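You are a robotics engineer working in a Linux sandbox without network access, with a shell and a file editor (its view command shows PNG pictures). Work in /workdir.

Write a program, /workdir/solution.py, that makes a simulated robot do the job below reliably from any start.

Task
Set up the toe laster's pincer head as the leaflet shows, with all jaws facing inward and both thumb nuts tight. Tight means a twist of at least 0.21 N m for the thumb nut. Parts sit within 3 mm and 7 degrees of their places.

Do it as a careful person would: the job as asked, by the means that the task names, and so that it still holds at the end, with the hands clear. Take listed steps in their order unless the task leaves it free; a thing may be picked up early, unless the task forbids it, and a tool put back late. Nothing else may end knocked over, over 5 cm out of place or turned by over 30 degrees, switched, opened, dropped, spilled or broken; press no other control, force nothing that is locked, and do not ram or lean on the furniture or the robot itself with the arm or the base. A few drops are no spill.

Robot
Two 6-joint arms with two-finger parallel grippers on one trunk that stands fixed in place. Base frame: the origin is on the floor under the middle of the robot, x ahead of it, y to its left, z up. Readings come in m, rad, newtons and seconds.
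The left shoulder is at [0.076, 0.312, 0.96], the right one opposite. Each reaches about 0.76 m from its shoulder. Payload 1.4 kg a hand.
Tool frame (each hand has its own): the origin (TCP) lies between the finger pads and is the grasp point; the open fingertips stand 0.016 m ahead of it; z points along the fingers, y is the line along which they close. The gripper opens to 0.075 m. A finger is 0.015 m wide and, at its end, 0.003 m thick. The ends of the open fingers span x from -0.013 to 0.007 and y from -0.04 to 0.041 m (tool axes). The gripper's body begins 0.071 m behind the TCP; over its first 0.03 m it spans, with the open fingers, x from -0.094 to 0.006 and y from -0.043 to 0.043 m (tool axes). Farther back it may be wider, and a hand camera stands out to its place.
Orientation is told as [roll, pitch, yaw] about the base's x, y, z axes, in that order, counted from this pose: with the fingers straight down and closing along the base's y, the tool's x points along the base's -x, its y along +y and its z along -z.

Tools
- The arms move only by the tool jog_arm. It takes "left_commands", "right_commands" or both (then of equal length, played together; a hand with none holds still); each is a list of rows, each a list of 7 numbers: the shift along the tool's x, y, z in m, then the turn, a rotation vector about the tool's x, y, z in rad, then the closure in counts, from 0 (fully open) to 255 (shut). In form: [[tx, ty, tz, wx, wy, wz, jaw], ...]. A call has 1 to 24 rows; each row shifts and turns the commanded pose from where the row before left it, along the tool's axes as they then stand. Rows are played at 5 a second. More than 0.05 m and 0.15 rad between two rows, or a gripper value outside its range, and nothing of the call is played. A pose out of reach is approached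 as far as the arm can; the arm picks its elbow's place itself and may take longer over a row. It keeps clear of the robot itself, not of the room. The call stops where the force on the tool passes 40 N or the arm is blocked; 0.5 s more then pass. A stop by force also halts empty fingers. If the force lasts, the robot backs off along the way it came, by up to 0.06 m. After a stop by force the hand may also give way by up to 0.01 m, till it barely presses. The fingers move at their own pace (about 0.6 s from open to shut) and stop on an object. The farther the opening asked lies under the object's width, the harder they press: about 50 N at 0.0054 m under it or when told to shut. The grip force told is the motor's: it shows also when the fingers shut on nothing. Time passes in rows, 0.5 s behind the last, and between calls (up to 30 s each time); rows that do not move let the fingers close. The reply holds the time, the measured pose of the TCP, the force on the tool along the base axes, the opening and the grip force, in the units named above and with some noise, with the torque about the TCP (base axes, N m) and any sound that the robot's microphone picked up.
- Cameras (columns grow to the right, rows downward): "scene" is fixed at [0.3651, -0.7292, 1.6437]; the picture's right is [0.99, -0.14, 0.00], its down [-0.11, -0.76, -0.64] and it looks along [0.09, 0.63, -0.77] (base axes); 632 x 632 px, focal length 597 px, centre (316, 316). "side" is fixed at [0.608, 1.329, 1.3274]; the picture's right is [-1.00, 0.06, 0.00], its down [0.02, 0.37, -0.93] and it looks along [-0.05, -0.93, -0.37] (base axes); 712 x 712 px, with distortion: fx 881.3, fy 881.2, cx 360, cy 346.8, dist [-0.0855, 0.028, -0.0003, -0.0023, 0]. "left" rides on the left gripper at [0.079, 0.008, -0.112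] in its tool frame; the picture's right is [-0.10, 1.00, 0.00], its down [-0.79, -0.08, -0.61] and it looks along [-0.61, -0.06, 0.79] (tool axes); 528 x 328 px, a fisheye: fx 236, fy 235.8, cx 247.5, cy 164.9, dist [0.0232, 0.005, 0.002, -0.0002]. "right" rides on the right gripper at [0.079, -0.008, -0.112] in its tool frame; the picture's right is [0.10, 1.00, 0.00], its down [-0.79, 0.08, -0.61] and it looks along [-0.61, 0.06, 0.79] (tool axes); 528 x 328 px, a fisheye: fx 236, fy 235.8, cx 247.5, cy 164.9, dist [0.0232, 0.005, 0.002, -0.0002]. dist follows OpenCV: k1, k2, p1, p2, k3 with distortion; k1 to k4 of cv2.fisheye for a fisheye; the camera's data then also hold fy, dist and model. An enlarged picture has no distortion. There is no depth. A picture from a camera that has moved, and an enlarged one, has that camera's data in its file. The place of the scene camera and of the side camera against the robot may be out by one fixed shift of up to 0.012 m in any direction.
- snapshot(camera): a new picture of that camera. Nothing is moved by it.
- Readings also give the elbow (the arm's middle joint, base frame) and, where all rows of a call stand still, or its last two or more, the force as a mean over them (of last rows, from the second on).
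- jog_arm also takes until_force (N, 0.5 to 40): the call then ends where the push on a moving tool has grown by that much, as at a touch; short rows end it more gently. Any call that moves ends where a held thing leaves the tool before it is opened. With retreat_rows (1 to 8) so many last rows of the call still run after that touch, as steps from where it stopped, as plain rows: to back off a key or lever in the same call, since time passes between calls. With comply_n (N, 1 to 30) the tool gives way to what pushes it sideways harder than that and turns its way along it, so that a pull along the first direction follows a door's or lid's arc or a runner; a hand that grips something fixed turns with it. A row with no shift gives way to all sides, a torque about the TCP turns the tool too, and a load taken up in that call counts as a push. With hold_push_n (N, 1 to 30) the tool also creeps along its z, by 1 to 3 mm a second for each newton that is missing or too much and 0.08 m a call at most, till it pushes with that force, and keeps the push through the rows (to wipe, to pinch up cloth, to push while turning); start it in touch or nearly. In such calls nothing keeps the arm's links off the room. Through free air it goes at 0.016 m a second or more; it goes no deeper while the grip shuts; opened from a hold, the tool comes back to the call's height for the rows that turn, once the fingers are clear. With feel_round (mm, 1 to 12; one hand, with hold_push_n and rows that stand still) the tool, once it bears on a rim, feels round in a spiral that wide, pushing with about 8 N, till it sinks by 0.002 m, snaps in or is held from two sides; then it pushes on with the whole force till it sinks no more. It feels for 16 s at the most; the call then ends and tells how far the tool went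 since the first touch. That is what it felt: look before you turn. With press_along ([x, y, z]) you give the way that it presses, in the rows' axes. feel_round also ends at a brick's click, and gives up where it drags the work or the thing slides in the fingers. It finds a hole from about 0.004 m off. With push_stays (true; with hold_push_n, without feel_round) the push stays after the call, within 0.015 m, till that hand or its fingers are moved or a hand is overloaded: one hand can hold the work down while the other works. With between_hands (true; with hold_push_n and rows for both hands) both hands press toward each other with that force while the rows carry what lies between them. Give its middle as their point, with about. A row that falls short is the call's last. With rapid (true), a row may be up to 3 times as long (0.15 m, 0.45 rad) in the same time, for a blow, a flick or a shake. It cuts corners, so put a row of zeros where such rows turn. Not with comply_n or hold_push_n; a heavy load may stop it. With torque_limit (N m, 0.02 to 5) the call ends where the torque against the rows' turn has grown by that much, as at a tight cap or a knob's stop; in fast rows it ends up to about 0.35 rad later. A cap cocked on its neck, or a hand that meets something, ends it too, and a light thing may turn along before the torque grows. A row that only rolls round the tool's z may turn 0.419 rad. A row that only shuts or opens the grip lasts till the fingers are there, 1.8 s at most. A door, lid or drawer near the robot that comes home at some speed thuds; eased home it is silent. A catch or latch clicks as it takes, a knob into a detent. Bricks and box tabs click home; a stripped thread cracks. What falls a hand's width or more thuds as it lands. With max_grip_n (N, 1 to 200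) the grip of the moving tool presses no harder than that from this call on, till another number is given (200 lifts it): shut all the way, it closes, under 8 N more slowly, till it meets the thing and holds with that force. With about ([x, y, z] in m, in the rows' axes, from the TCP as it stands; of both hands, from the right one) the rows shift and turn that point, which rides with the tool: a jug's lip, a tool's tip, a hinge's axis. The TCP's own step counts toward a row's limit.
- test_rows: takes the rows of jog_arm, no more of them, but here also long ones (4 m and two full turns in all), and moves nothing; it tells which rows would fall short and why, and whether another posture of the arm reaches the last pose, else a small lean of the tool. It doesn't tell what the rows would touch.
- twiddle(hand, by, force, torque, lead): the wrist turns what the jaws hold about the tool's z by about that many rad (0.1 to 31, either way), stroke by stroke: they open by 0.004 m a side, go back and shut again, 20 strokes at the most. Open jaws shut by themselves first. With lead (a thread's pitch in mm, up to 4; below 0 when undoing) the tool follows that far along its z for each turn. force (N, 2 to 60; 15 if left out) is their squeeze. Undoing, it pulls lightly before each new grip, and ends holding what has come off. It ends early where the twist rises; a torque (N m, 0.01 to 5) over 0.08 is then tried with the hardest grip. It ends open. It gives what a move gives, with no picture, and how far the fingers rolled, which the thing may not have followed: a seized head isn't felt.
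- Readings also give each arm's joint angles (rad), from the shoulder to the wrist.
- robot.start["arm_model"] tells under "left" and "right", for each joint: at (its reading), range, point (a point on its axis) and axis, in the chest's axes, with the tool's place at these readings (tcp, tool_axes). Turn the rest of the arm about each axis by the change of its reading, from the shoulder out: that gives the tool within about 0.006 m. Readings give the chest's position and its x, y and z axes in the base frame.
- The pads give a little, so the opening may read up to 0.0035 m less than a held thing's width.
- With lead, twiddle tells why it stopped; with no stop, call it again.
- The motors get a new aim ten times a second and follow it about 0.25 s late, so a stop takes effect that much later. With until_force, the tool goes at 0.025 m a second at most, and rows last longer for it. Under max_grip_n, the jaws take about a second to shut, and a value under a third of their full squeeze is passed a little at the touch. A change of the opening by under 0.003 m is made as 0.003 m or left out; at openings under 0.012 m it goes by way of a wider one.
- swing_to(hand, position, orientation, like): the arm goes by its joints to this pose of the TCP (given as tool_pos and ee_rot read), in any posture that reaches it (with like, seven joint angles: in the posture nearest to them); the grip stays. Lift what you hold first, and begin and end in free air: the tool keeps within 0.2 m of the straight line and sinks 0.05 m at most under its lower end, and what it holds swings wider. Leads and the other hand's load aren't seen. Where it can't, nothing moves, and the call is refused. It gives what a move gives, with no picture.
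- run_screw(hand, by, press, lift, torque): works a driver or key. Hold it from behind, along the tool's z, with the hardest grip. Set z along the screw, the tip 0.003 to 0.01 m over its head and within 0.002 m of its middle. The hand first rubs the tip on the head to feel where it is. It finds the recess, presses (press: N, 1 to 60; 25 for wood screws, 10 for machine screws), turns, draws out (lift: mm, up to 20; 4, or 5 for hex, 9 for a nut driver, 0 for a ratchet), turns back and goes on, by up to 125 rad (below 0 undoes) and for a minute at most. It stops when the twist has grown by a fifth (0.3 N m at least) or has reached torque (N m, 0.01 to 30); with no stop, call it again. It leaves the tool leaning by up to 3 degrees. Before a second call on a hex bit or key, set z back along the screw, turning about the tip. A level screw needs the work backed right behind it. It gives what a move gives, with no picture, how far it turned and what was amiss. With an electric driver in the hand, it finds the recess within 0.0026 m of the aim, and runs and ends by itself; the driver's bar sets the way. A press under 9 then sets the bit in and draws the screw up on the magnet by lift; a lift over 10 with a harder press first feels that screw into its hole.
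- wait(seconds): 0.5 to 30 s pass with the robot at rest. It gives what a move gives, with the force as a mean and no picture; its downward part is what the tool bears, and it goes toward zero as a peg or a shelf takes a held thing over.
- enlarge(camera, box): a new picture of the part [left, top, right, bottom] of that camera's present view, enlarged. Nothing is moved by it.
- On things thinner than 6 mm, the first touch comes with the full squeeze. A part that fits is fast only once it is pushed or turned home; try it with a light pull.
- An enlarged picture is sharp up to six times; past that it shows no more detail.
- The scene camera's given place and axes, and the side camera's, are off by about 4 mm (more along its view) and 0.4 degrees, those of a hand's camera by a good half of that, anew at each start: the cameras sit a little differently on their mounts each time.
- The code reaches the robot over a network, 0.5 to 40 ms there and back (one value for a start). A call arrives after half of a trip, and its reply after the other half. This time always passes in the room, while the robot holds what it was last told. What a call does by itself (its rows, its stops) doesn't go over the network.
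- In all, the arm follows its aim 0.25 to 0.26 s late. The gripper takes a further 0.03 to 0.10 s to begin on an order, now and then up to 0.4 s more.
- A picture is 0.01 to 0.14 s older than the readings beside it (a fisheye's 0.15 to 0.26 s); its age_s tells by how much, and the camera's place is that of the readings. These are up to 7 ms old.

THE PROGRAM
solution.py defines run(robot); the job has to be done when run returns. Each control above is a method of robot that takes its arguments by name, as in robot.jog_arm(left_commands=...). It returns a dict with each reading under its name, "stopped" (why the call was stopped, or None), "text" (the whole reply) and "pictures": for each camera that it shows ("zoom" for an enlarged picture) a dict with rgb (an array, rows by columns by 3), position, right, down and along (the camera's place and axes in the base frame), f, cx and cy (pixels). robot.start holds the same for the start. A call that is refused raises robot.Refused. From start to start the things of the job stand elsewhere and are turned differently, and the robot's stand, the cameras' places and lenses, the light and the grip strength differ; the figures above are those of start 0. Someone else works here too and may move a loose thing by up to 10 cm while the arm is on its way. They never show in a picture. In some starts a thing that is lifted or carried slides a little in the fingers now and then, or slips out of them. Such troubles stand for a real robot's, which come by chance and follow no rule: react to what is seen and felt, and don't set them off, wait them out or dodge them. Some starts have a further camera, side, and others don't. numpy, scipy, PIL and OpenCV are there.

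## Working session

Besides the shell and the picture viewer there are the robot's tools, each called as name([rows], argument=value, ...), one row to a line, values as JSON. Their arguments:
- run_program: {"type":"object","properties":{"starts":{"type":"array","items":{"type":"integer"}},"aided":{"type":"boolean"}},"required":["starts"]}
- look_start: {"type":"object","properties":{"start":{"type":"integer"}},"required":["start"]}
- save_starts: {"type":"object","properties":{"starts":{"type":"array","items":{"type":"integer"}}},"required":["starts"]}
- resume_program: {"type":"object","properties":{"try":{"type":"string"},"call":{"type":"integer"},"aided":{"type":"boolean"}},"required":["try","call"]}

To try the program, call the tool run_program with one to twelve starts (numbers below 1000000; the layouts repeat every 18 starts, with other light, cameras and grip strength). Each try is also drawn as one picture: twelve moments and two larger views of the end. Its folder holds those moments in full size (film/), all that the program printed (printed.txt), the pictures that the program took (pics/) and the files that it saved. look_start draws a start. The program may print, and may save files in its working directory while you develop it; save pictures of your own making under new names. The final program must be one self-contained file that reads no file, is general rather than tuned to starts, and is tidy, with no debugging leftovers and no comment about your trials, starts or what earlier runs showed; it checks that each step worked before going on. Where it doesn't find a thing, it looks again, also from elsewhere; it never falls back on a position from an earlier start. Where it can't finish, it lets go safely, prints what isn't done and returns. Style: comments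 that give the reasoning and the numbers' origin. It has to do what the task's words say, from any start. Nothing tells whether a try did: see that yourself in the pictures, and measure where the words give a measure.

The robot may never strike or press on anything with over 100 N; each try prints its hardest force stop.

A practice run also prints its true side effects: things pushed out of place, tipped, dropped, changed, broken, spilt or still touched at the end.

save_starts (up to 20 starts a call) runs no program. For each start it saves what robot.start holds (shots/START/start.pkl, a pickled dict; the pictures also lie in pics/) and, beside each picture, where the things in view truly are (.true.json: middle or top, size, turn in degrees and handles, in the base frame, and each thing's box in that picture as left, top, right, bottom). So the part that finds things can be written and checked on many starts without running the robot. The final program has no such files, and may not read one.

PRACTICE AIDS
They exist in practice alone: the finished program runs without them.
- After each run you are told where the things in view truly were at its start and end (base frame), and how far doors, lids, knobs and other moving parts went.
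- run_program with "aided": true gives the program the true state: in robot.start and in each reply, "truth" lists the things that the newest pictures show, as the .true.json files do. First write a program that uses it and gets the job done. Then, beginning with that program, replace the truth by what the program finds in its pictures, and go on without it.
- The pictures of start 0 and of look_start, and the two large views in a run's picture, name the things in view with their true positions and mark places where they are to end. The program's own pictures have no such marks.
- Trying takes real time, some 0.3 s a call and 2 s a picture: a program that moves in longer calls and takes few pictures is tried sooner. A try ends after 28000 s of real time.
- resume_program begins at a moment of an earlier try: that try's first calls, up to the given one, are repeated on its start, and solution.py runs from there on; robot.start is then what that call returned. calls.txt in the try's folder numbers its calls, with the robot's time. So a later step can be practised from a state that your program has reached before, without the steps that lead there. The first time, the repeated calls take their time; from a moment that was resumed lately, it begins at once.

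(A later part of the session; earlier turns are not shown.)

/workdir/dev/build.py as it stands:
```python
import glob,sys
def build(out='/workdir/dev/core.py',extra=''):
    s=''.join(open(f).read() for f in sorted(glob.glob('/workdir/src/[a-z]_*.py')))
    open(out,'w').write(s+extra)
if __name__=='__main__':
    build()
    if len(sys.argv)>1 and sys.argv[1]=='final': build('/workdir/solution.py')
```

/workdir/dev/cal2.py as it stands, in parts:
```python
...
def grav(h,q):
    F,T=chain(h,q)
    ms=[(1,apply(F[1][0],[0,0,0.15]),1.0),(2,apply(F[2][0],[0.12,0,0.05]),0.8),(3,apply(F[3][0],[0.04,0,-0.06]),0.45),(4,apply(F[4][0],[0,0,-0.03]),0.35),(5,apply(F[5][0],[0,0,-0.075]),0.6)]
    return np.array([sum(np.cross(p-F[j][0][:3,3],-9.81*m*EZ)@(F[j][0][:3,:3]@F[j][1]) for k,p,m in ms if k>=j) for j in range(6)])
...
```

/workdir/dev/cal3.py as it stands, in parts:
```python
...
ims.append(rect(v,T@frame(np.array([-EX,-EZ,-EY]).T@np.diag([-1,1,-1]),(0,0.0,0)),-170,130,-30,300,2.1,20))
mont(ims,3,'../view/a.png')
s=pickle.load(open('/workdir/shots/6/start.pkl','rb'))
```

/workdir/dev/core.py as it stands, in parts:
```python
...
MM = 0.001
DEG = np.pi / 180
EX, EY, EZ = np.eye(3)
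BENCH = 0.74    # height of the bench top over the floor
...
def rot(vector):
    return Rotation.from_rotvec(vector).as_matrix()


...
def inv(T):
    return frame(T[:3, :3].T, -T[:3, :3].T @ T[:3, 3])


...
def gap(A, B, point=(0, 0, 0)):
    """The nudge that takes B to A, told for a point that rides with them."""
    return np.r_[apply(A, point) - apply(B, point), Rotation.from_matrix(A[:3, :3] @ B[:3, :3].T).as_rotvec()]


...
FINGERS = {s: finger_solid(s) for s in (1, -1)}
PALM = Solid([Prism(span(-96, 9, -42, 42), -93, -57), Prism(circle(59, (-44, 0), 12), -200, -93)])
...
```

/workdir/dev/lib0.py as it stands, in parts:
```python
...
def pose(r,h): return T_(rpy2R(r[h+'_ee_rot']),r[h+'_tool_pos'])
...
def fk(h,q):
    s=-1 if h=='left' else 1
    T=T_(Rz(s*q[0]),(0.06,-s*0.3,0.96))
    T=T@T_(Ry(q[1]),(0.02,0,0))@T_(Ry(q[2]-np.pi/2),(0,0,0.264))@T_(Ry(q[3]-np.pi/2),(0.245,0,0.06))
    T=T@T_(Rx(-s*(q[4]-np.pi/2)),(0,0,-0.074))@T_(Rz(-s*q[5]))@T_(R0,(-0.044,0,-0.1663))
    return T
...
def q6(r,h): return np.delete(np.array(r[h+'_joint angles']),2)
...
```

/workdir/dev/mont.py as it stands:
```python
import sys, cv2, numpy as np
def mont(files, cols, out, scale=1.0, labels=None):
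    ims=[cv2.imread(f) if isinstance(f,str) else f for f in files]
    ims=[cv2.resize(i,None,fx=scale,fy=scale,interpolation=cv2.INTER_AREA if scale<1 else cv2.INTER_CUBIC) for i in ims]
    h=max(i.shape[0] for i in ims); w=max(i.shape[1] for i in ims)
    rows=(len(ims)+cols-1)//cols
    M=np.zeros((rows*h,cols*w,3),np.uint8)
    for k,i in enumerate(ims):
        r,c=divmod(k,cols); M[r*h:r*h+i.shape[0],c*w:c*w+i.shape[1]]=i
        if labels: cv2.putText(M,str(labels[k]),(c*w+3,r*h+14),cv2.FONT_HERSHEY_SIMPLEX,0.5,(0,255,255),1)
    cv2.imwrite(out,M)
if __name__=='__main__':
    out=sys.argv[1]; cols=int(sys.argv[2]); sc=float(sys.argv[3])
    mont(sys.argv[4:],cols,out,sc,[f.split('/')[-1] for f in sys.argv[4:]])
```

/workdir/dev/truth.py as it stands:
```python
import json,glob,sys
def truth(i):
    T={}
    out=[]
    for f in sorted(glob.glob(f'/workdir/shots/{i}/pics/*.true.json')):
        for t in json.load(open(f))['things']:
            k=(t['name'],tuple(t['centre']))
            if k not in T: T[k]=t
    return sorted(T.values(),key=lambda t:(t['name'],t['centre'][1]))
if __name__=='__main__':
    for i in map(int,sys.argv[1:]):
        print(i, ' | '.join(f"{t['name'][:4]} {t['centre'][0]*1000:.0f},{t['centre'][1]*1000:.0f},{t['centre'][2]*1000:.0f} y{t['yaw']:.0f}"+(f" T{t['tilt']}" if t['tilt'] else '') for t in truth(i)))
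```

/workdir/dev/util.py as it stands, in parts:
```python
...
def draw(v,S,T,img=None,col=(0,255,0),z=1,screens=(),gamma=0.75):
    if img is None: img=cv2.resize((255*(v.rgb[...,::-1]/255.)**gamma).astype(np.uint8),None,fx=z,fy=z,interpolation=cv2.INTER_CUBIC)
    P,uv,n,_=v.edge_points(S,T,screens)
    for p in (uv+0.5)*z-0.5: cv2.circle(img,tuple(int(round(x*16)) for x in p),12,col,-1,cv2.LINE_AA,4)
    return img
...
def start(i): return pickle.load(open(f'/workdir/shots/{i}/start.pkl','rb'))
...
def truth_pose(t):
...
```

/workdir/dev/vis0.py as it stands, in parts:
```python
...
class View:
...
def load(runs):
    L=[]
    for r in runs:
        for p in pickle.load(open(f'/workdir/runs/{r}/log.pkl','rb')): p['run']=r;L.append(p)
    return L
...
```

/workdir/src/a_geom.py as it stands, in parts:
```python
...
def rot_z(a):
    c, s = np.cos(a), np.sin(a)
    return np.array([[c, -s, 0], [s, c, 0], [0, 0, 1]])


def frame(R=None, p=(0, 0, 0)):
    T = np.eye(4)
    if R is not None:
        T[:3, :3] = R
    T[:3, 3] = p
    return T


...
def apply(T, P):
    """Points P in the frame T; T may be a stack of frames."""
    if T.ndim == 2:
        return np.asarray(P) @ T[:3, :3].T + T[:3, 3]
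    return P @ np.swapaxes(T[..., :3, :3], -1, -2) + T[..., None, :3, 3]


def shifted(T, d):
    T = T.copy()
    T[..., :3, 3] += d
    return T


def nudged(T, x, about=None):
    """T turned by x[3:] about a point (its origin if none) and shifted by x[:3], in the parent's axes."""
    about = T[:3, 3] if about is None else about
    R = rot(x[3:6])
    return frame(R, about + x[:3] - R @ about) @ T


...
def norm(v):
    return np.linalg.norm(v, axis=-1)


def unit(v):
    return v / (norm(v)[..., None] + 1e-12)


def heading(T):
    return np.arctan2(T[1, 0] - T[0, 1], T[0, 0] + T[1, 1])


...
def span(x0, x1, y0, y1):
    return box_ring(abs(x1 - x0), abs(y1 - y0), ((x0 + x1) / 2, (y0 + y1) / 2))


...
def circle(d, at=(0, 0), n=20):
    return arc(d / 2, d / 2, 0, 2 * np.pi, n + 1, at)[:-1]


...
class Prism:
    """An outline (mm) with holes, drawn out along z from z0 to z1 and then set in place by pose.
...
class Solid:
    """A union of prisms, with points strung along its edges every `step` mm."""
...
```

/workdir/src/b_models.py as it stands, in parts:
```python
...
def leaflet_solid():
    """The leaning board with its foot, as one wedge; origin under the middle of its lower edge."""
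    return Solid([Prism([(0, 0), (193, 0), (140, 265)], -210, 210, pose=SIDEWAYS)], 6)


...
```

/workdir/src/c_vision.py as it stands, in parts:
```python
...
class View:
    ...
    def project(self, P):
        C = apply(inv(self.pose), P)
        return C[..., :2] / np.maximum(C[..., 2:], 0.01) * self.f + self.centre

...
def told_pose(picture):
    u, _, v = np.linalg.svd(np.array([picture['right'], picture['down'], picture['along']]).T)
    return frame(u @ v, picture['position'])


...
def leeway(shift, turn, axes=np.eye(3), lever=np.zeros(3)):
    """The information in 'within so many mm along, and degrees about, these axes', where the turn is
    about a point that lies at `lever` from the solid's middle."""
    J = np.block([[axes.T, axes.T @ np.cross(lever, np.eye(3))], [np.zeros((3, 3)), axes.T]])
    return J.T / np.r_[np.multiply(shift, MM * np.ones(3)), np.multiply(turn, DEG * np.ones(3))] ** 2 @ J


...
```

View /workdir/view/a.png

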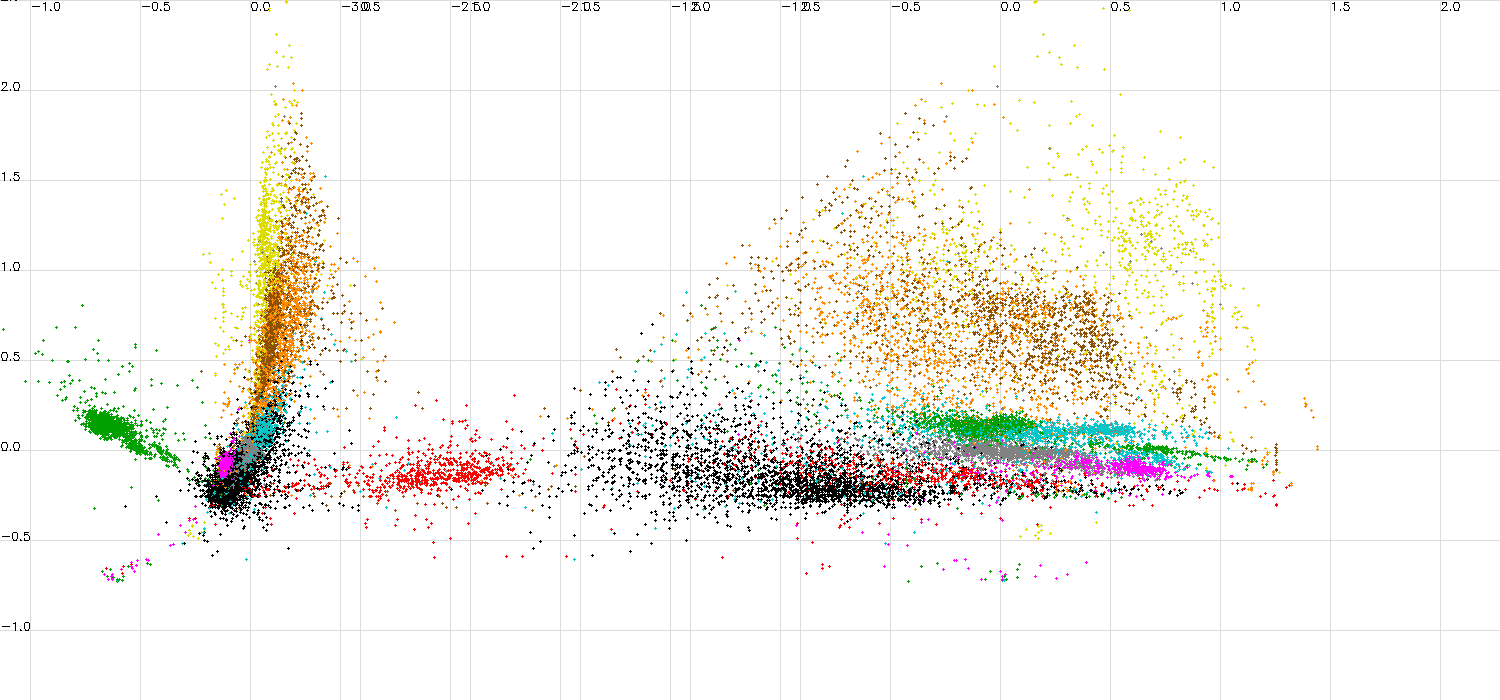

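```bash
cd /workdir/dev && export OMP_NUM_THREADS=1 OPENBLAS_NUM_THREADS=1 && cat > /tmp/a.py <<'E'
import sys; sys.path.insert(0,'/workdir/dev')
from cal2 import *
L=load(['007_start5']);Hw,out=pickle.load(open('/workdir/dev/cal_007_start5.pkl','rb'))
s=pickle.load(open("/workdir/shots/5/start.pkl",'rb'))
mount={h:inv(lib0.pose(s,h))@View(s['pictures'][h]).pose for h in('left','right')}
print(mount)
fits={i:(sc,M) for i,sc,M,C in out}
for h in mount:
    D=[];u=np.zeros(6);last=None
    for i,p in enumerate(L):
        if p['tag'][:2]!=('head',h): continue
        q=lib0.q6(p['read'],h)
        if last is not None: u=np.clip(u+(q-last)/0.004,-1,1)
        last=q
        if i in fits and fits[i][0]>0.55: D.append((q,u.copy(),grav(h,q),fits[i][1]))
    def res(x,use):
        H=nudged(Hw,[x[0],x[1],0,0,0,x[2]]);r=[]
        for q,u,g,M in D:
            q=q+x[3:9]+use[0]*x[15:21]*g+use[1]*x[21:27]*np.tanh(g/0.02)+use[2]*x[27:33]*u*(np.abs(g)<use[3])+use[4]*(x[33:39]*np.sin(q)+x[39:45]*np.cos(q))
            C=lib0.fk(h,q)@frame(rot(x[12:15],1),x[9:12])@mount[h]
            e=gap(C,H@inv(M));e[:3]=apply(C@M,[0,0,0.03])-apply(H,[0,0,0.03])
            r.append(np.r_[e[:3]/MM,e[3:]/DEG*3])
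        return np.r_[np.ravel(r),x[3:]*5]
    for use in((0,0,0,9,0),(1,0,0,9,0),(1,0,1,9,0),(1,1,1,9,0),(1,1,1,0.05,0),(1,1,1,0.05,1)):
        o=least_squares(res,np.zeros(45),args=(use,),loss='soft_l1',x_scale=0.01);x=o.x;r=o.fun[:-42].reshape(-1,6)
        print(h,len(r),use,'rms mm',r[:,:3].std(0).round(2),'deg',(r[:,3:].std(0)/3).round(2))
        if use[2] and use[1]: print('    k',(x[15:21]/DEG).round(2),'play',(x[21:27]/DEG).round(2),'dir',(x[27:33]/DEG).round(2))
    print('off',(x[3:9]/DEG).round(2),(x[33:]/DEG).round(2), 'g',np.mean([d[2] for d in D],0),np.std([d[2] for d in D],0))
E
python3 /tmp/a.py
```

```text
{'left': array([[-0.0994, -0.7866, -0.6094,  0.0801],
       [ 0.995 , -0.0788, -0.0607,  0.0083],
       [-0.0003, -0.6124,  0.7905, -0.1121],
       [ 0.    ,  0.    ,  0.    ,  1.    ]]), 'right': array([[ 0.0954, -0.7873, -0.6091,  0.0799],
       [ 0.9954,  0.0758,  0.058 , -0.0079],
       [ 0.0005, -0.6119,  0.791 , -0.1126],
       [ 0.    ,  0.    ,  0.    ,  1.    ]])}
left 68 (0, 0, 0, 9, 0) rms mm [1.17 0.9  0.74] deg [0.15 0.2  0.16]
left 68 (1, 0, 0, 9, 0) rms mm [1.06 0.72 0.77] deg [0.13 0.13 0.14]
left 68 (1, 0, 1, 9, 0) rms mm [0.63 0.58 0.68] deg [0.13 0.11 0.09]
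left 68 (1, 1, 1, 9, 0) rms mm [0.63 0.53 0.66] deg [0.12 0.12 0.09]
    k [ 0.    0.07  0.16  0.19 -0.23  0.  ] play [-0.   -0.18 -0.27  0.09  0.1   0.  ] dir [-0.15 -0.05  0.   -0.02 -0.05 -0.03]
left 68 (1, 1, 1, 0.05, 0) rms mm [0.69 0.51 0.78] deg [0.12 0.12 0.09]
    k [-0.    0.07  0.14  0.28 -0.07 -0.  ] play [-0.   -0.21 -0.23  0.1   0.05 -0.  ] dir [-0.14 -0.   -0.    0.   -0.09 -0.04]
left 68 (1, 1, 1, 0.05, 1) rms mm [0.6  0.47 0.8 ] deg [0.12 0.13 0.08]
    k [ 0.    0.4  -0.33  1.2  -1.63 -0.  ] play [ 0.   -1.41  1.37  0.02  0.05 -0.  ] dir [-0.14  0.   -0.   -0.02 -0.1  -0.03]
off [ 2.83 -1.41  1.37 -2.    1.49  1.67] [ 0.14 -2.11 -0.52  1.39 -0.2  -0.02 -0.09  0.61  0.08  0.13  0.69  0.05] g [0.     6.1005 4.7565 0.3591 0.0761 0.    ] [0.     1.5367 0.2932 0.303  0.1832 0.    ]
right 72 (0, 0, 0, 9, 0) rms mm [1.16 1.25 0.63] deg [0.13 0.2  0.15]
right 72 (1, 0, 0, 9, 0) rms mm [0.83 0.99 0.61] deg [0.12 0.1  0.14]
right 72 (1, 0, 1, 9, 0) rms mm [0.71 0.82 0.62] deg [0.12 0.1  0.12]
right 72 (1, 1, 1, 9, 0) rms mm [0.65 0.78 0.61] deg [0.1  0.08 0.13]
    k [-0.    0.08  0.18  0.21  0.65  0.  ] play [ 0.   -0.36 -0.62  0.14  0.05 -0.  ] dir [-0.11 -0.01 -0.01 -0.02 -0.04 -0.02]
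right 72 (1, 1, 1, 0.05, 0) rms mm [0.66 0.79 0.61] deg [0.09 0.08 0.13]
    k [ 0.    0.08  0.2   0.19  0.62 -0.  ] play [ 0.   -0.34 -0.67  0.14  0.06  0.  ] dir [-0.11 -0.   -0.   -0.07 -0.17 -0.02]
right 72 (1, 1, 1, 0.05, 1) rms mm [0.58 0.8  0.57] deg [0.08 0.08 0.13]
    k [ 0.    0.1  -0.01  0.29  1.68  0.  ] play [-0.   -0.75  0.31  0.12  0.06 -0.  ] dir [-0.11  0.    0.   -0.14 -0.19 -0.03]
off [ 3.03 -0.75  0.31 -5.68  1.98  1.2 ] [-0.05 -0.32 -0.61  0.37 -0.25  0.05 -0.45  0.66  0.45  0.46 -0.74  0.  ] g [ 0.      7.2342  4.4911  0.0756  0.1006 -0.    ] [0.     1.8724 0.3388 0.3372 0.1786 0.    ]
```

```bash
cd /workdir && cat > src/d_arm.py <<'E'


# ================================================================ the arms
# Link lengths and joint ranges are those of robot.start["arm_model"]. The left arm's first and last
# two joints count the other way round.

MIRROR = {'left': -1, 'right': 1}
LOW = np.array([-2.583, -1.536, 0.035, -1.536, 0.035, -2.059])
HIGH = np.array([3.019, 2.059, 3.054, 1.536, 3.107, 2.059])
DOWN = np.diag([-1.0, 1, -1])       # the tool's axes at roll, pitch and yaw zero
FLANGE = frame(DOWN, (-0.044, 0, -0.1663))
AXES = [2, 1, 1, 1, 0, 2]
LINKS = np.array([[0, 0, 0], [0.02, 0, 0], [0, 0, 0.264], [0.245, 0, 0.06], [0, 0, -0.074], [0, 0, 0]])
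ZERO = np.array([0, 0, 1, 1, 1, 0]) * np.pi / 2
# Rough masses (kg) and their places on the links: they only shape the sag, whose size is measured.
MASSES = [(0, (0, 0, 0)), (1.0, (0, 0, 0.15)), (0.8, (0.12, 0, 0.05)), (0.45, (0.04, 0, -0.06)),
          (0.35, (0, 0, -0.03)), (0.6, (0, 0, -0.075))]
OPEN = 0.075


def senses(side):
    return np.array([MIRROR[side], 1, 1, 1, -MIRROR[side], -MIRROR[side]])


def shoulder(side):
    return np.array([0.06, -0.3 * MIRROR[side], 0.96])


def links(side, q):
    """The frames of the six links, for one set of joint angles or a stack of them."""
    angle = (np.asarray(q) - ZERO) * senses(side)
    T, frames = frame(None, shoulder(side)), []
    for j, axis in enumerate(AXES):
        a, b = (axis + 1) % 3, (axis + 2) % 3
        step = np.tile(frame(None, LINKS[j]), angle.shape[:-1] + (1, 1))
        step[..., a, a] = step[..., b, b] = np.cos(angle[..., j])
        step[..., b, a] = np.sin(angle[..., j])
        step[..., a, b] = -step[..., b, a]
        T = T @ step
        frames.append(T)
    return frames


def tool_at(side, q):
    return links(side, q)[5] @ FLANGE


def joints_for(side, T):
    """The joint angles for a tool pose or a stack of them, elbow up; NaN where it is out of reach."""
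    R = T[..., :3, :3]
    wrist = T[..., :3, 3] - R @ np.array([0.044, 0, 0.1663]) - shoulder(side)
    swing = np.arctan2(wrist[..., 1], wrist[..., 0])
    c, s = np.cos(swing)[..., None], np.sin(swing)[..., None]
    M = R @ DOWN
    row0, row1 = c * M[..., 0, :] + s * M[..., 1, :], c * M[..., 1, :] - s * M[..., 0, :]
    pitch, lean = np.arctan2(row0[..., 2], M[..., 2, 2]), -np.arcsin(row1[..., 2].clip(-1, 1))
    out = norm(wrist[..., :2]) - 0.02 + 0.074 * np.sin(pitch)
    up = wrist[..., 2] + 0.074 * np.cos(pitch)
    upper, fore, crank = 0.264, np.hypot(0.245, 0.06), np.arctan2(0.06, 0.245)
    cos = (out ** 2 + up ** 2 - upper ** 2 - fore ** 2) / (2 * upper * fore)
    bend = np.arccos(np.where(np.abs(cos) <= 1, cos, np.nan))
    lift = np.arctan2(out, up) - np.arctan2(fore * np.sin(bend), upper + fore * np.cos(bend))
    angle = np.stack([swing, lift, bend + crank - np.pi / 2, pitch - lift - bend - crank + np.pi / 2, lean,
                      np.arctan2(row1[..., 0], row1[..., 1])], -1)
    return angle * senses(side) + ZERO


def joint_axes(side, frames):
    return [sense * T[..., :3, axis] for sense, T, axis in zip(senses(side), frames, AXES)]


def jacobian(side, q, point):
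    frames = links(side, q)
    p = apply(frames[5] @ FLANGE, point)
    return np.array([np.r_[np.cross(a, p - T[:3, 3]), a] for a, T in zip(joint_axes(side, frames), frames)]).T


def gravity_torques(side, q):
    frames = links(side, q)
    moment, mass, torques = 0, 0, []
    for T, axis, (m, at) in list(zip(frames, joint_axes(side, frames), MASSES))[::-1]:
        moment, mass = moment + m * (T @ np.r_[at, 1])[..., :3], mass + m
        arm = moment - mass * T[..., :3, 3]
        torques.append(9.81 * (arm[..., 0] * axis[..., 1] - arm[..., 1] * axis[..., 0]))
    return np.stack(torques[::-1], -1)


class Arm:
    """One arm. Callers speak of where the tool truly is; this class knows how far the readings are out.

    errors, six of each: the joints' offsets, their sag per N m, their gear play, and the nudge of the
    camera on its mount. Their spread (SPREAD) is what the robot's description allows for."""

    USUAL = np.r_[np.zeros(6), np.array([0, 0.07, 0.17, 0.2, 0.2, 0, 0.12, 0.02, 0, 0.02, 0.04, 0.02]) * DEG, np.zeros(6)]
    SPREAD = np.r_[np.full(6, 3 * DEG), np.array([0.01, 0.06, 0.1, 0.2, 0.4, 0.01, 0.05, 0.03, 0.01, 0.03, 0.04, 0.04]) * DEG,
                   np.full(3, 3 * MM), np.full(3, 0.3 * DEG)]

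    def __init__(self, robot, side):
        self.robot, self.side = robot, side
        self.errors = self.USUAL.copy()
        self.drift = np.zeros(6)        # the way each joint last went, -1 to 1: the side its play lies on
        self.q = None
        self.note(robot.start)
        self.aim = self.q.copy()        # the joint angles of the commanded pose
        self.lost = True                # the commanded pose is not known for sure
        self.jaw = 0
        # How far friction leaves each joint behind its aim, going down and going up; learnt on the way.
        self.lag = np.array([[4, 14, 7, 10, 8, 7]] * 2) * 0.001
        self.lens = robot.start['pictures'][side]
        self.mount = inv(tool_at(side, self.q)) @ told_pose(self.lens)

    # ---- where it is

    def note(self, reply):
        q = np.delete(np.array(reply[self.side + '_joint angles'], float), 2)    # the third reading is a dummy
        if self.q is not None:
            self.drift = np.clip(self.drift + (q - self.q) / 0.0025, -1, 1)
        self.q, self.reply = q, reply
        self.width = reply[self.side + '_gripper_width']
        return reply

    def bent(self, q, drift, errors=None):
        """What has to be added to the readings q to get the true joint angles."""
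        e = self.errors if errors is None else errors
        return e[:6] + e[6:12] * gravity_torques(self.side, q) - e[12:18] * drift

    @property
    def joints(self):
        return self.q + self.bent(self.q, self.drift)

    @property
    def tool(self):
        return tool_at(self.side, self.joints)

    def camera_on_tool(self, errors=None):
        return nudged(self.mount, (self.errors if errors is None else errors)[18:])

    def slack(self, joints):
        """How far (rad) a posture is from the nearest joint stop or from a straight elbow; < 0 if beyond."""
        q = joints - self.errors[:6]
        room = np.minimum(np.minimum(q - LOW, HIGH - q).min(-1), np.minimum(q, joints)[..., 2] - 0.42)
        return np.nan_to_num(room, nan=-1)

    def solve(self, T, slack=0.03):
        joints = joints_for(self.side, T)
        return joints if np.all(self.slack(joints) > slack) else None

    # ---- looking

    def look(self, point, radius):
        """An enlarged picture of what lies within `radius` of the point, or None if that is out of view."""
        camera, lens = self.tool @ self.camera_on_tool(), self.lens
        c = apply(inv(camera), point)
        if c[2] < 0.3 * norm(c):
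            return None
        off_axis = np.arccos(c[2] / norm(c))
        u, v = [lens['cx'], lens['cy']] + lens['f'] * off_axis * (1 + lens['dist'][0] * off_axis ** 2) * unit(c[:2])
        half = max(lens['f'] * np.arctan(radius / norm(c)), 28)
        h, w = lens['rgb'].shape[:2]
        if not (0 < u < w and 0 < v < h):
            return None
        box = [int(max(u - half, 0)), int(max(v - half, 0)), int(min(u + half, w)), int(min(v + half, h))]
        view = View(self.robot.enlarge(camera=self.side, box=box)['pictures']['zoom'], camera)
        view.camera = self
        return view

    def hand(self):
        """The hand as (solid, pose) pairs."""
        T = self.tool
        return [(FINGERS[s], shifted(T, s * self.width / 2 * T[:3, 1])) for s in (1, -1)] + [(PALM, T)]

    # ---- moving

    def send(self, rows, **options):
        for k in range(0, len(rows), 24):
            reply = self.note(self.robot.jog_arm(**{self.side + '_commands': rows[k:k + 24]}, **options))
            if reply['stopped']:
                self.aim, self.lost = self.q.copy(), True
                return False
        return True

    def play(self, aims, rest=1, **options):
        """Commands these joint angles one a row, and then `rest` rows for the arm to come to rest."""
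        rows, T = [], tool_at(self.side, self.aim)
        for aim in np.clip(aims, LOW + 0.003, HIGH - 0.003):
            whole = gap(tool_at(self.side, aim), T)
            # A row may be 0.05 m and 0.15 rad long.
            n = int(max(norm(whole[:3]) / 0.045, norm(whole[3:]) / 0.135)) + 1
            for following in tool_at(self.side, np.linspace(self.aim, aim, n + 1)[1:]):
                rows.append([*map(float, gap(inv(T) @ following, np.eye(4))), self.jaw])
                T = following
            self.aim = aim
        return self.send(rows + [[0] * 6 + [self.jaw]] * rest, **options)

    def take_bearings(self):
        """Rows only add to the commanded pose, and a stop changes that; a swing to where the tool
        already is sets it anew."""
        if self.lost:
            T = tool_at(self.side, self.q)
            turn = Rotation.from_matrix(T[:3, :3] @ DOWN).as_euler('xyz')
            try:
                aim = self.q.copy()
                self.note(self.robot.swing_to(hand=self.side, position=T[:3, 3].tolist(), orientation=turn.tolist(),
                                              like=np.insert(self.q, 2, 0).tolist()))
                self.aim, self.lost = aim, False
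            except self.robot.Refused:
                pass

    def follow(self, path, pace=0.03, rest=1, **options):
        """Goes through these true postures at up to `pace` m a row, easing in and out. Each joint's aim
        runs ahead by its lag, so that friction does not bend the path."""
        path = np.vstack([self.joints, path])
        path = np.vstack([path[:1]] + [np.linspace(a, b, 6)[1:] for a, b in zip(path, path[1:])])
        tips = tool_at(self.side, path)[:, :3, 3]
        rows = np.r_[0, np.cumsum(np.maximum(norm(np.diff(tips, axis=0)) / pace, norm(np.diff(path, axis=0)) / (4.5 * pace)))]
        n = int(rows[-1] + min(rows[-1], 2)) + 1
        speed = np.minimum(np.minimum(np.arange(n) + 1, n - np.arange(n)), 3)
        at = np.r_[0, np.cumsum(speed)] / speed.sum() * rows[-1]
        path = np.stack([np.interp(at, rows, column) for column in path.T], -1)
        aims, lead, drift = [], self.aim - self.q, self.drift
        for before, joints in zip(path, path[1:]):
            step = joints - before
            lead, drift = np.clip(lead + 8 * step, -self.lag[0], self.lag[1]), np.clip(drift + step / 0.0015, -1, 1)
            aims.append(joints - self.bent(joints - self.errors[:6], drift) + lead)
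        start = self.q
        done = self.play(aims, rest, **options)
        way = np.sign(path[-1] - path[max(-4, -len(path))])
        self.learn_lag(way * (way * (self.q - start) > 0.02) * done)
        return done

    def learn_lag(self, way):
        for j in np.flatnonzero(way):
            behind = way[j] * (self.aim[j] - self.q[j])
            if -0.01 < behind < 0.03:
                k = int(way[j] > 0)
                self.lag[k, j] = max(0.001, 0.75 * self.lag[k, j] + 0.25 * behind)

    def line(self, goal, pace=0.012, **options):
        """Goes straight to the pose; False if that is out of reach or the arm was stopped."""
        T = self.tool
        whole = gap(goal, T)
        n = int(max(norm(whole[:3]) / 0.008, norm(whole[3:]) / 0.05)) + 1
        path = self.solve(np.array([nudged(T, whole * (k + 1) / n) for k in range(n)]), -0.01)
        return path is not None and self.follow(path, pace, **options)

    def inch(self, miss, point, care=(1, 1, 1), rest=0):
        """One small step to take out the miss (a nudge at that point of the tool). Each joint that has to
        break loose lands some 2 mrad off, so only those that do more good than that are moved.
        care: the weight of a mm along x, y and z; a degree counts as a mm and a half."""
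        W = np.r_[np.divide(care, MM), np.full(3, 1.5 / DEG)]
        J, miss = W[:, None] * jacobian(self.side, self.joints, point), W * miss
        best = (np.inf, None)
        for choice in range(1, 64):
            free = (choice >> np.arange(6)) % 2 == 1
            step = np.zeros(6)
            step[free] = np.linalg.solve(J[:, free].T @ J[:, free] + np.eye(free.sum()) / 0.05 ** 2, J[:, free].T @ miss)
            cost = norm(J @ step - miss) ** 2 + (J[:, free] ** 2).sum() * 0.0015 ** 2
            if cost < best[0]:
                best = (cost, step)
        step, way = best[1], np.sign(best[1])
        lead, lag = self.aim - self.q, np.where(way > 0, self.lag[1], self.lag[0])
        play = self.errors[12:18] * (way - self.drift) * (way != 0)
        lead = np.where(way != 0, way * np.maximum(0.8 * lag, way * lead), np.clip(lead, -0.4 * self.lag[0], 0.4 * self.lag[1]))
        return self.play([self.q + step + play + lead], rest)

    def settle(self, goal, point=(0, 0, 0), within=0.7, care=(1, 1, 0.6), tries=8):
        """Inches on till that point of the tool is within so many mm of where the goal has it."""
        for _ in range(tries):
            miss = gap(goal, self.tool, point)
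            if norm(miss[:3] * care) < within * MM and norm(miss[3:]) < max(within, 0.7) * DEG:
                return True
            if not self.inch(miss, point, care):
                break
        return False

    def rest(self):
        self.note(self.robot.wait(seconds=0.5))

    def open_to(self, width, **options):
        self.jaw = int(np.clip(round(255 * (1 - width / OPEN)), 0, 255))
        return self.send([[0] * 6 + [self.jaw]] * 2, **options)


class Gauge:
    """Works out the head's place and both arms' errors from all the hand cameras' sightings of the head."""

    def __init__(self, arms, head):
        self.arms, self.head = arms, head
        self.sightings = {arm: [] for arm in arms}
        self.mounts = {}

    def add(self, arm, view, fit, middle):
        # The fit's own scatter, plus what the error model leaves over: 0.6 mm and 0.1 degrees.
        scatter = np.linalg.inv(fit.weight + leeway(50, 20)) + np.linalg.inv(leeway(0.6, 0.1))
        self.sightings[arm].append((arm.q, arm.drift, inv(view.pose) @ fit.pose, np.linalg.cholesky(np.linalg.inv(scatter)).T))
        self.middle = middle

    def head_by(self, arm, q, drift, seen, errors):
        return tool_at(arm.side, q + arm.bent(q, drift, errors)) @ arm.camera_on_tool(errors) @ seen

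    def solve(self):
        stacks = {arm: [np.array(c) for c in zip(*rows)] for arm, rows in self.sightings.items() if rows}

        def misfits(x):
            head, out = frame(rot_z(x[2]), (x[0], x[1], BENCH)), []
            for arm, errors in zip(self.arms, x[3:].reshape(2, -1)):
                out.append((errors - Arm.USUAL) / Arm.SPREAD)
                if arm in self.mounts:
                    out.append((errors[18:21] - self.mounts[arm]) / (0.4 * MM))
                if arm in stacks:
                    q, drift, seen, root = stacks[arm]
                    T = self.head_by(arm, q, drift, seen, errors)
                    turn = Rotation.from_matrix(T[:, :3, :3] @ head[:3, :3].T).as_rotvec()
                    miss = np.c_[apply(T, self.middle[None])[:, 0] - apply(head, self.middle), turn]
                    out.append((root @ miss[..., None]).ravel())
            return np.concatenate(out)

        x = np.r_[self.head[:2, 3], heading(self.head), self.arms[0].errors, self.arms[1].errors]
        x = least_squares(misfits, x, x_scale=0.01, loss='soft_l1', f_scale=2, max_nfev=12).x
        self.head = frame(rot_z(x[2]), (x[0], x[1], BENCH))
        for arm, errors in zip(self.arms, x[3:].reshape(2, -1)):
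            arm.errors = errors
E
cd dev && python3 build.py && cd .. && cat > solution.py <<'E'
import sys
sys.path.insert(0,'/workdir/dev')
from util import *
def run(robot):
    out=open('o.txt','w')
    def P(*a): print(*a,file=out,flush=True)
    def f(v): return ' '.join('%5.1f'%x for x in v)
    rng=np.random.default_rng(0);a=Arm(robot,'right');a.take_bearings();t0=time.time()
    pt=np.array([0,0,0.06])
    for k in range(8):
        while 1:
            th=rng.choice([0,0,-0.4,-0.8]);T=frame(rot_z(rng.uniform(-1,1.5))@rot(EY*th)@DOWN,(rng.uniform(.3,.65),rng.uniform(-.3,0),0.93))
            if a.solve(T,0.1) is not None and a.solve(shifted(T,-0.04*EZ),0.1) is not None: break
        pt=T[:3,:3].T@(-0.06*EZ)
        a.follow([a.solve(T)]);P(k,th,'q',a.q.round(2),'follow',f(gap(T,a.tool,pt)*1000),'lag',f(a.lag.ravel()*1000))
        T=shifted(T,-0.02*EZ);a.line(T);P('   line',f(gap(T,a.tool,pt)*1000))
        s=''
        for i in range(7):
            m=gap(T,a.tool,pt)
            if norm(m[:3]*[1,1,.6])<0.5*MM and norm(m[3:])<0.7*DEG: break
            a.inch(m,pt,(1,1,.6));m=gap(T,a.tool,pt);s+=' (%.1f %.1f %.1f)'%(norm(m[:2])*1000,m[2]*1000,norm(m[3:])/DEG)
        a.rest();m=gap(T,a.tool,pt);P('   inch',s,'rest (%.1f %.1f)'%(norm(m[:2])*1000,m[2]*1000));s=''
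        for i in range(7):
            T=shifted(T,-0.002*EZ);a.inch(gap(T,a.tool,pt),pt,(1,1,1));m=gap(T,a.tool,pt);s+=' (%.1f %.1f %.1f)'%(norm(m[:2])*1000,m[2]*1000,norm(m[3:])/DEG)
        P('   down',s)
    P(time.time()-t0)
E
```

```text
(no output)
```

run_program(starts=[5], aided=true)

```text
start 5: the program ran to its end; ended at 126 s after 123 calls; force stops 0; side effects: none; picture: runs/010_start5/film.png
truly, at the start (base frame, m): toe pincer middle [0.309, -0.224, 0.777], turned -58.0 degrees; corner pincer middle [0.465, 0.298, 0.777], turned 146.0 degrees; corner pincer middle [0.36, -0.437, 0.777], turned 40.0 degrees; side pincer middle [0.221, 0.323, 0.783], turned -85.0 degrees; side pincer middle [0.27, -0.263, 0.783], turned -89.0 degrees; side pincer middle [0.23, 0.232, 0.783], turned -85.0 degrees; side pincer middle [0.234, 0.186, 0.783], turned -85.0 degrees; insole pad middle [0.428, 0.17, 0.75], turned 79.0 degrees; last guide middle [0.232, -0.483, 0.759], turned 79.0 degrees; wiper plate middle [0.365, 0.365, 0.745], turned 173.0 degrees; wiper plate middle [0.506, -0.315, 0.745], turned 96.0 degrees; thumb nut middle [0.443, 0.232, 0.748], turned -90.0 degrees; thumb nut middle [0.201, -0.33, 0.748], turned 71.0 degrees; pincer holder middle [0.232, 0.255, 0.75], turned -85.0 degrees; pincer holder middle [0.276, -0.318, 0.75], turned -89.0 degrees; leaflet middle [0.66, 0.028, 0.873], turned -93.0 degrees
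truly, at the end (base frame, m): toe pincer middle [0.309, -0.224, 0.777], turned -58.0 degrees; corner pincer middle [0.465, 0.298, 0.777], turned 146.0 degrees; corner pincer middle [0.36, -0.437, 0.777], turned 40.0 degrees; side pincer middle [0.221, 0.323, 0.783], turned -85.0 degrees; side pincer middle [0.27, -0.263, 0.783], turned -89.0 degrees; side pincer middle [0.23, 0.232, 0.783], turned -85.0 degrees; side pincer middle [0.234, 0.186, 0.783], turned -85.0 degrees; insole pad middle [0.428, 0.17, 0.75], turned 79.0 degrees; last guide middle [0.232, -0.483, 0.759], turned 79.0 degrees; wiper plate middle [0.365, 0.365, 0.745], turned 173.0 degrees; wiper plate middle [0.506, -0.315, 0.745], turned 96.0 degrees; thumb nut middle [0.443, 0.232, 0.748], turned -90.0 degrees; thumb nut middle [0.201, -0.33, 0.748], turned 71.0 degrees; pincer holder middle [0.276, -0.318, 0.75], turned -89.0 degrees; pincer holder middle [0.232, 0.255, 0.75], turned -85.0 degrees; leaflet middle [0.66, 0.028, 0.873], turned -93.0 degrees
```

```bash
cd /workdir && cat runs/010_start5/o.txt
```

```text
0 -0.8 q [ 0.19 -0.58  2.57  0.39  1.94  0.38] follow  -1.7  -0.0  -1.8  -2.5  11.8   1.9 lag   3.8  12.1   7.0   8.4   8.0   7.2   4.0  14.0   6.5  10.0   7.9   7.0
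   line   0.9   1.3   1.5   8.7 -12.8  -4.0
   inch  (1.1 1.5 0.7) (1.1 -2.1 0.4) (1.0 0.4 0.4) (0.7 -0.3 0.3) (0.8 -1.3 0.2) (0.9 0.8 0.5) (0.7 0.6 0.3) rest (0.7 -0.0)
   down  (1.0 -1.3 0.2) (2.0 1.7 0.3) (1.7 1.3 0.6) (0.8 -1.4 0.1) (0.5 -0.4 0.1) (1.8 -1.0 0.1) (1.0 0.1 0.2)
1 -0.8 q [0.42 0.86 0.92 0.53 1.61 0.04] follow   2.5   0.6  -0.9   1.2  -2.2   3.1 lag   3.8  12.1  10.8   9.3   8.9   8.0   3.6  13.7   7.7  10.4   7.9   7.0
   line   0.9   0.0  -1.7   2.3  -2.8  -1.2
   inch  (0.4 1.7 0.2) (0.5 1.7 0.1) (0.4 2.0 0.2) (0.4 1.0 0.2) (1.1 1.2 0.3) (0.7 1.3 0.2) (1.5 -1.8 0.5) rest (1.1 -1.0)
   down  (0.6 -1.2 0.3) (0.3 -1.4 0.3) (2.6 4.2 0.2) (0.7 -1.4 0.5) (1.3 -3.1 0.6) (0.8 -2.3 0.4) (0.6 3.1 0.4)
2 -0.8 q [0.43 0.86 0.87 0.86 2.21 0.81] follow  -0.7  -1.7  -0.5  -2.0   4.0  -3.7 lag   3.8  11.7  11.4  12.2   8.9   8.0   3.6  13.7   9.6  12.1   8.1   7.4
   line  -0.3  -0.7  -2.2  -3.0   8.5  -0.5
   inch  (0.8 -1.8 0.5) (0.6 -1.6 0.4) (0.6 0.3 0.2) (1.4 -1.2 0.6) (1.2 -0.0 0.2) (0.5 0.2 0.2) (0.4 -0.8 0.4) rest (0.4 -0.8)
   down  (0.7 -2.2 0.3) (1.2 -3.6 0.6) (1.0 -1.3 0.2) (1.1 -0.3 0.3) (0.6 -0.5 0.2) (0.4 -1.3 0.2) (0.4 -2.3 0.2)
3 -0.4 q [0.04 0.26 1.71 0.76 1.69 0.27] follow  -1.5   0.4   0.8   5.4   1.5   2.7 lag   4.3  12.9  11.4   9.1  10.6   8.7   3.6  13.7   6.6  12.9   8.1   7.4
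   line   1.6   1.0   0.2  -0.2  -7.0   1.0
   inch  (2.2 -0.2 0.5) (0.8 0.7 0.2) (0.4 0.7 0.3) (1.1 0.7 0.3) (0.7 -0.1 0.1) (0.6 0.2 0.1) (0.9 0.6 0.4) rest (0.4 0.0)
   down  (0.4 -1.9 0.2) (0.7 -1.6 0.2) (2.2 -2.0 0.5) (0.3 0.1 0.3) (0.4 -0.4 0.2) (1.3 -1.7 0.4) (0.2 0.9 0.5)
4 -0.4 q [0.66 0.6  1.21 1.02 1.86 0.77] follow   1.6  -0.6   0.4  -3.3  -0.7  -1.3 lag   4.3  12.9  14.3  11.0  10.6   8.7   3.2  15.2   7.3  14.5   8.8   7.1
   line   1.0  -0.6   0.4  -2.2  -2.1  -0.4
   inch  (1.6 0.9 0.5) (0.8 0.5 0.1) (0.2 0.4 0.1) rest (0.2 0.4)
   down  (0.3 0.2 0.1) (1.1 0.2 0.2) (0.2 -1.4 0.1) (0.4 -1.1 0.2) (1.6 -2.1 0.5) (0.5 2.9 0.6) (0.9 1.3 0.5)
5 -0.4 q [0.08 0.56 1.27 0.93 1.77 0.48] follow  -1.8  -0.7  -1.5   3.7  -0.2   2.1 lag   5.1  15.1   9.3  10.7  11.9   9.6   3.2  15.2   6.5  11.6   8.8   7.1
   line  -0.2   0.5  -1.6   2.3   2.6   2.5
   inch  (0.2 -0.8 0.1) (0.1 -1.6 0.1) (0.4 -1.0 0.1) (0.3 1.2 0.2) (0.6 1.3 0.2) (0.5 0.0 0.3) (0.9 0.7 0.2) rest (1.0 0.6)
   down  (0.5 -0.3 0.3) (0.3 -0.4 0.3) (0.3 -1.7 0.2) (0.3 0.5 0.1) (0.3 -1.6 0.1) (1.5 0.5 0.1) (2.8 -0.8 0.6)
6 0.0 q [ 0.71  0.79  0.88  1.44  1.57 -0.26] follow   0.2  -0.4  -0.5  -0.5  -5.7   0.2 lag   5.1  15.1   5.4  11.1  10.9   9.3   3.5  13.2   6.8   8.7   8.8   7.1
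   line  -0.6  -0.5  -2.4  -0.4   2.8  -1.8
   inch  (0.1 0.2 0.4) rest (0.2 0.2)
   down  (0.1 -0.1 0.2) (0.7 -1.2 0.2) (1.2 1.1 0.4) (1.5 0.0 0.5) (0.5 -1.6 0.4) (2.4 -2.6 0.3) (1.6 3.9 0.4)
7 -0.8 q [0.35 0.12 1.97 0.68 2.31 1.07] follow   0.3   1.5  -0.5  -0.3  -0.8  -2.3 lag   4.0  13.9   5.4  12.0  10.9   9.3   3.5  13.2   8.6   8.7   9.6   9.2
   line   1.2   1.5   1.8   2.4  -2.6   4.3
   inch  (1.8 2.1 0.7) (0.8 -1.5 0.6) (0.4 -0.3 0.3) rest (0.3 -0.2)
   down  (0.3 -0.0 0.2) (0.7 -0.4 0.3) (1.2 0.5 0.6) (1.2 -1.5 0.6) (1.8 0.9 0.5) (1.0 -0.3 0.1) (0.5 0.0 0.3)
70.5825126171112
```

```bash
cd /workdir/dev && export OMP_NUM_THREADS=1 OPENBLAS_NUM_THREADS=1 && cat > /tmp/a.py <<'E'
import sys; sys.path.insert(0,'/workdir/dev')
from util import *
B=Solid([Prism(span(-100,140,-400,400),853,893),Prism(circle(50,(-40,0)),893,1400)],8)
LF=leaflet_solid();ims=[]
for i in (4,5,3,19,21,23):
    s=start(i);v=View(s['pictures']['scene'])
    im=draw(v,B,np.eye(4),gamma=0.5)
    for t in truth(i):
        if t['name']=='leaflet': im=draw(v,LF,truth_pose(t),im,(0,0,255))
    ims.append(im)
mont(ims,3,'../view/a.png')
E
python3 /tmp/a.py
```

```text
(no output)
```

View /workdir/view/a.png

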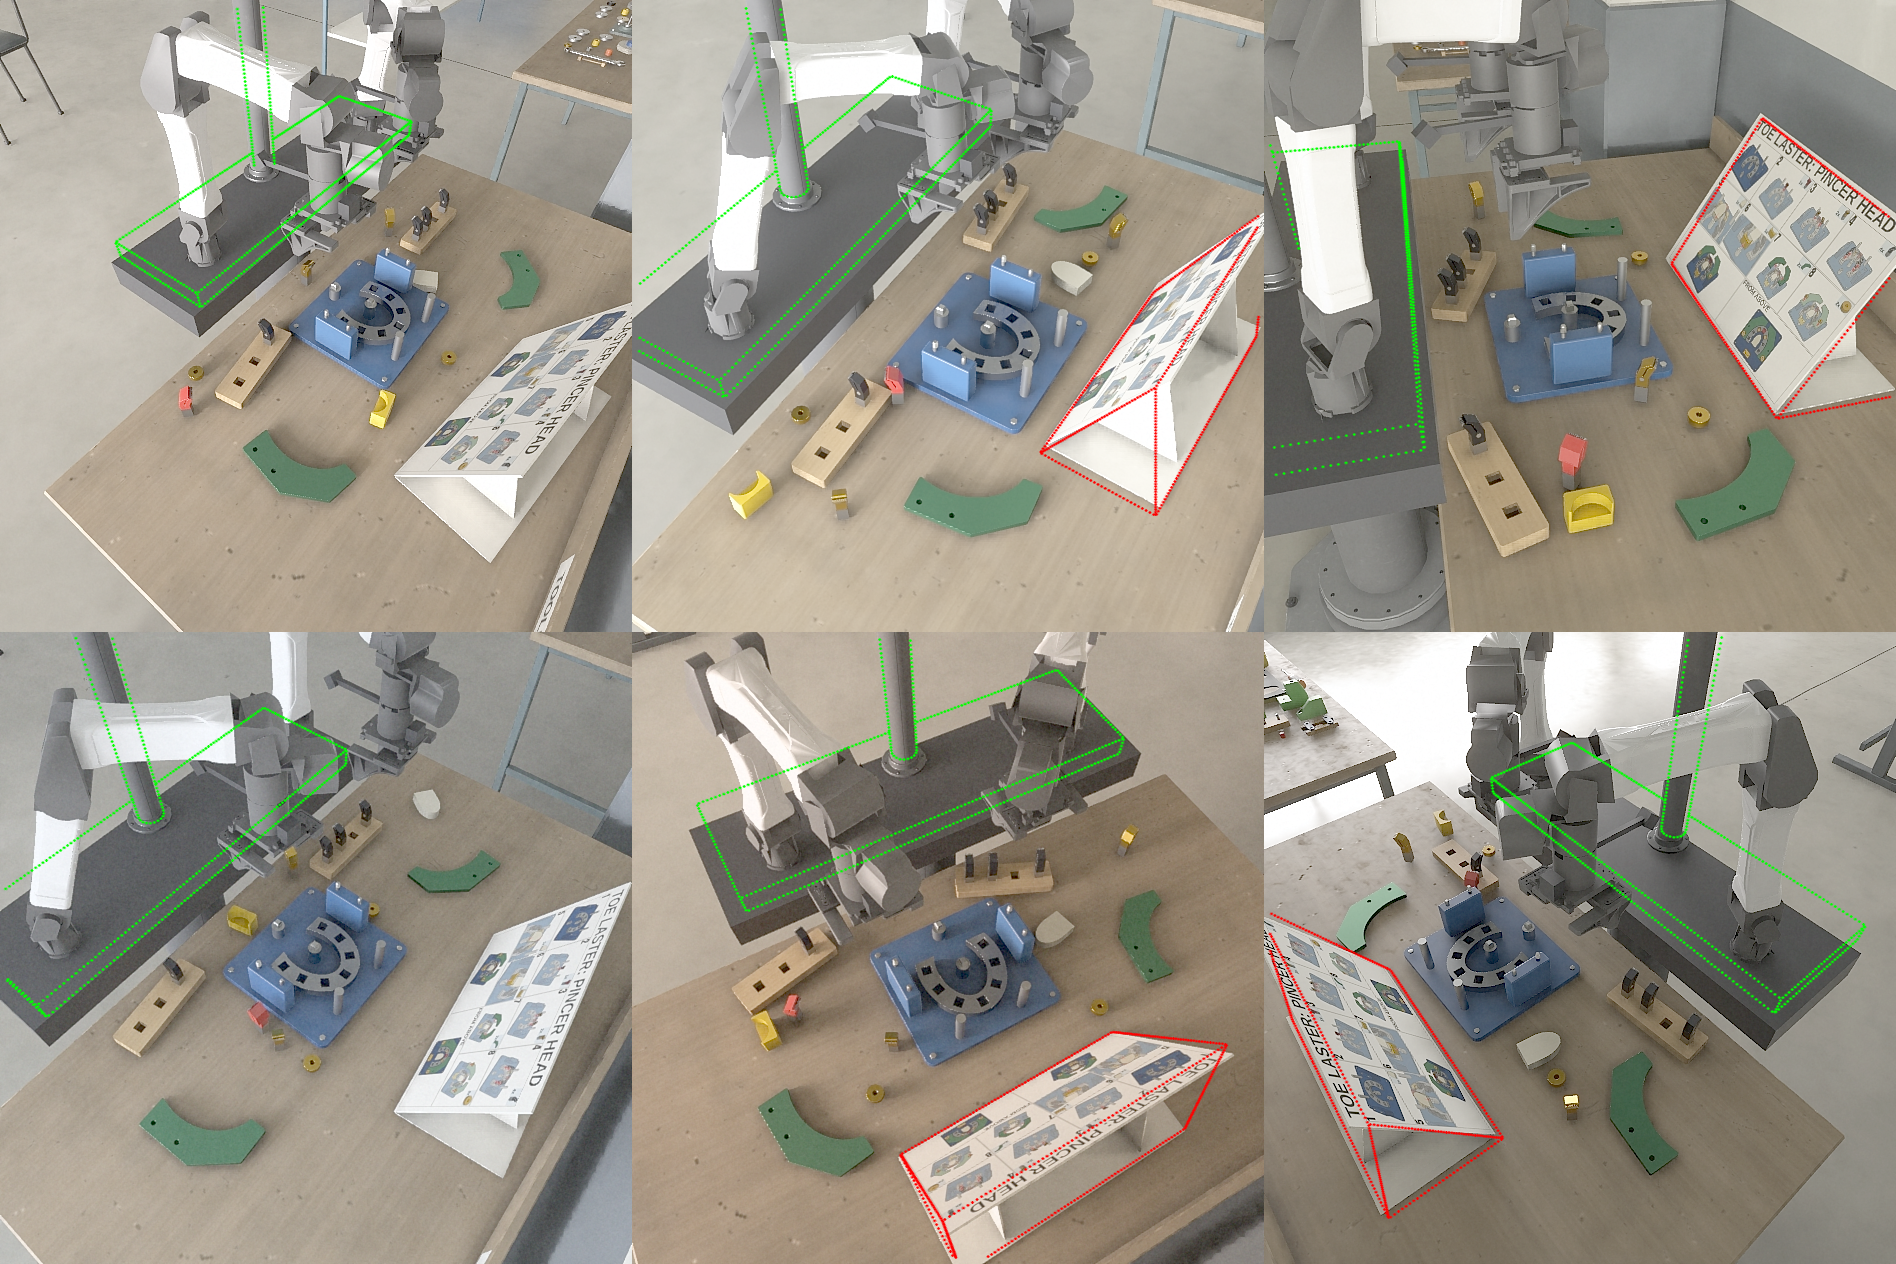

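```bash
cd /workdir/dev && export OMP_NUM_THREADS=1 OPENBLAS_NUM_THREADS=1 && cat > /tmp/a.py <<'E'
import sys; sys.path.insert(0,'/workdir/dev')
from util import *
V={i:View(start(i)['pictures']['scene']) for i in (4,5,3,21,23,19)}
obs=[(4,(1,-1,1),(195,313)),(4,(1,-1,0),(197,337)),(4,(0,-1,1),(112,262)),(5,(1,-1,1),(95,405)),(5,(1,-1,0),(101,432)),(3,(1,-1,1),(176,465)),(23,(1,1,1),(510,388)),(23,(1,1,0),(500,417)),(23,(0,1,1),(597,323)),(21,(1,-1,1),(108,290)),(21,(1,-1,0),(122,310)),(21,(1,1,1),(508,122)),(21,(0,-1,1),(57,199)),(19,(1,-1,1),(41,392)),(19,(1,-1,0),(54,414))]
def r(x): return np.concatenate([V[i].project(np.array([x[a],x[2]*b,x[3+c]]))-uv for i,(a,b,c),uv in obs])
o=least_squares(r,[-.1,.14,.42,.82,.88]);print(o.x,o.fun.round())
E
python3 /tmp/a.py
```

```text
[-0.083  0.156  0.42   0.79   0.856] [ 3.  3.  7.  0.  6.  1. -4.  5. -2.  4. -1. -7.  5.  5.  4. -3.  1. -5. -2. -1. -6. -2. -8. -1.  7. -4. -0.  6.  3.  1.]
```

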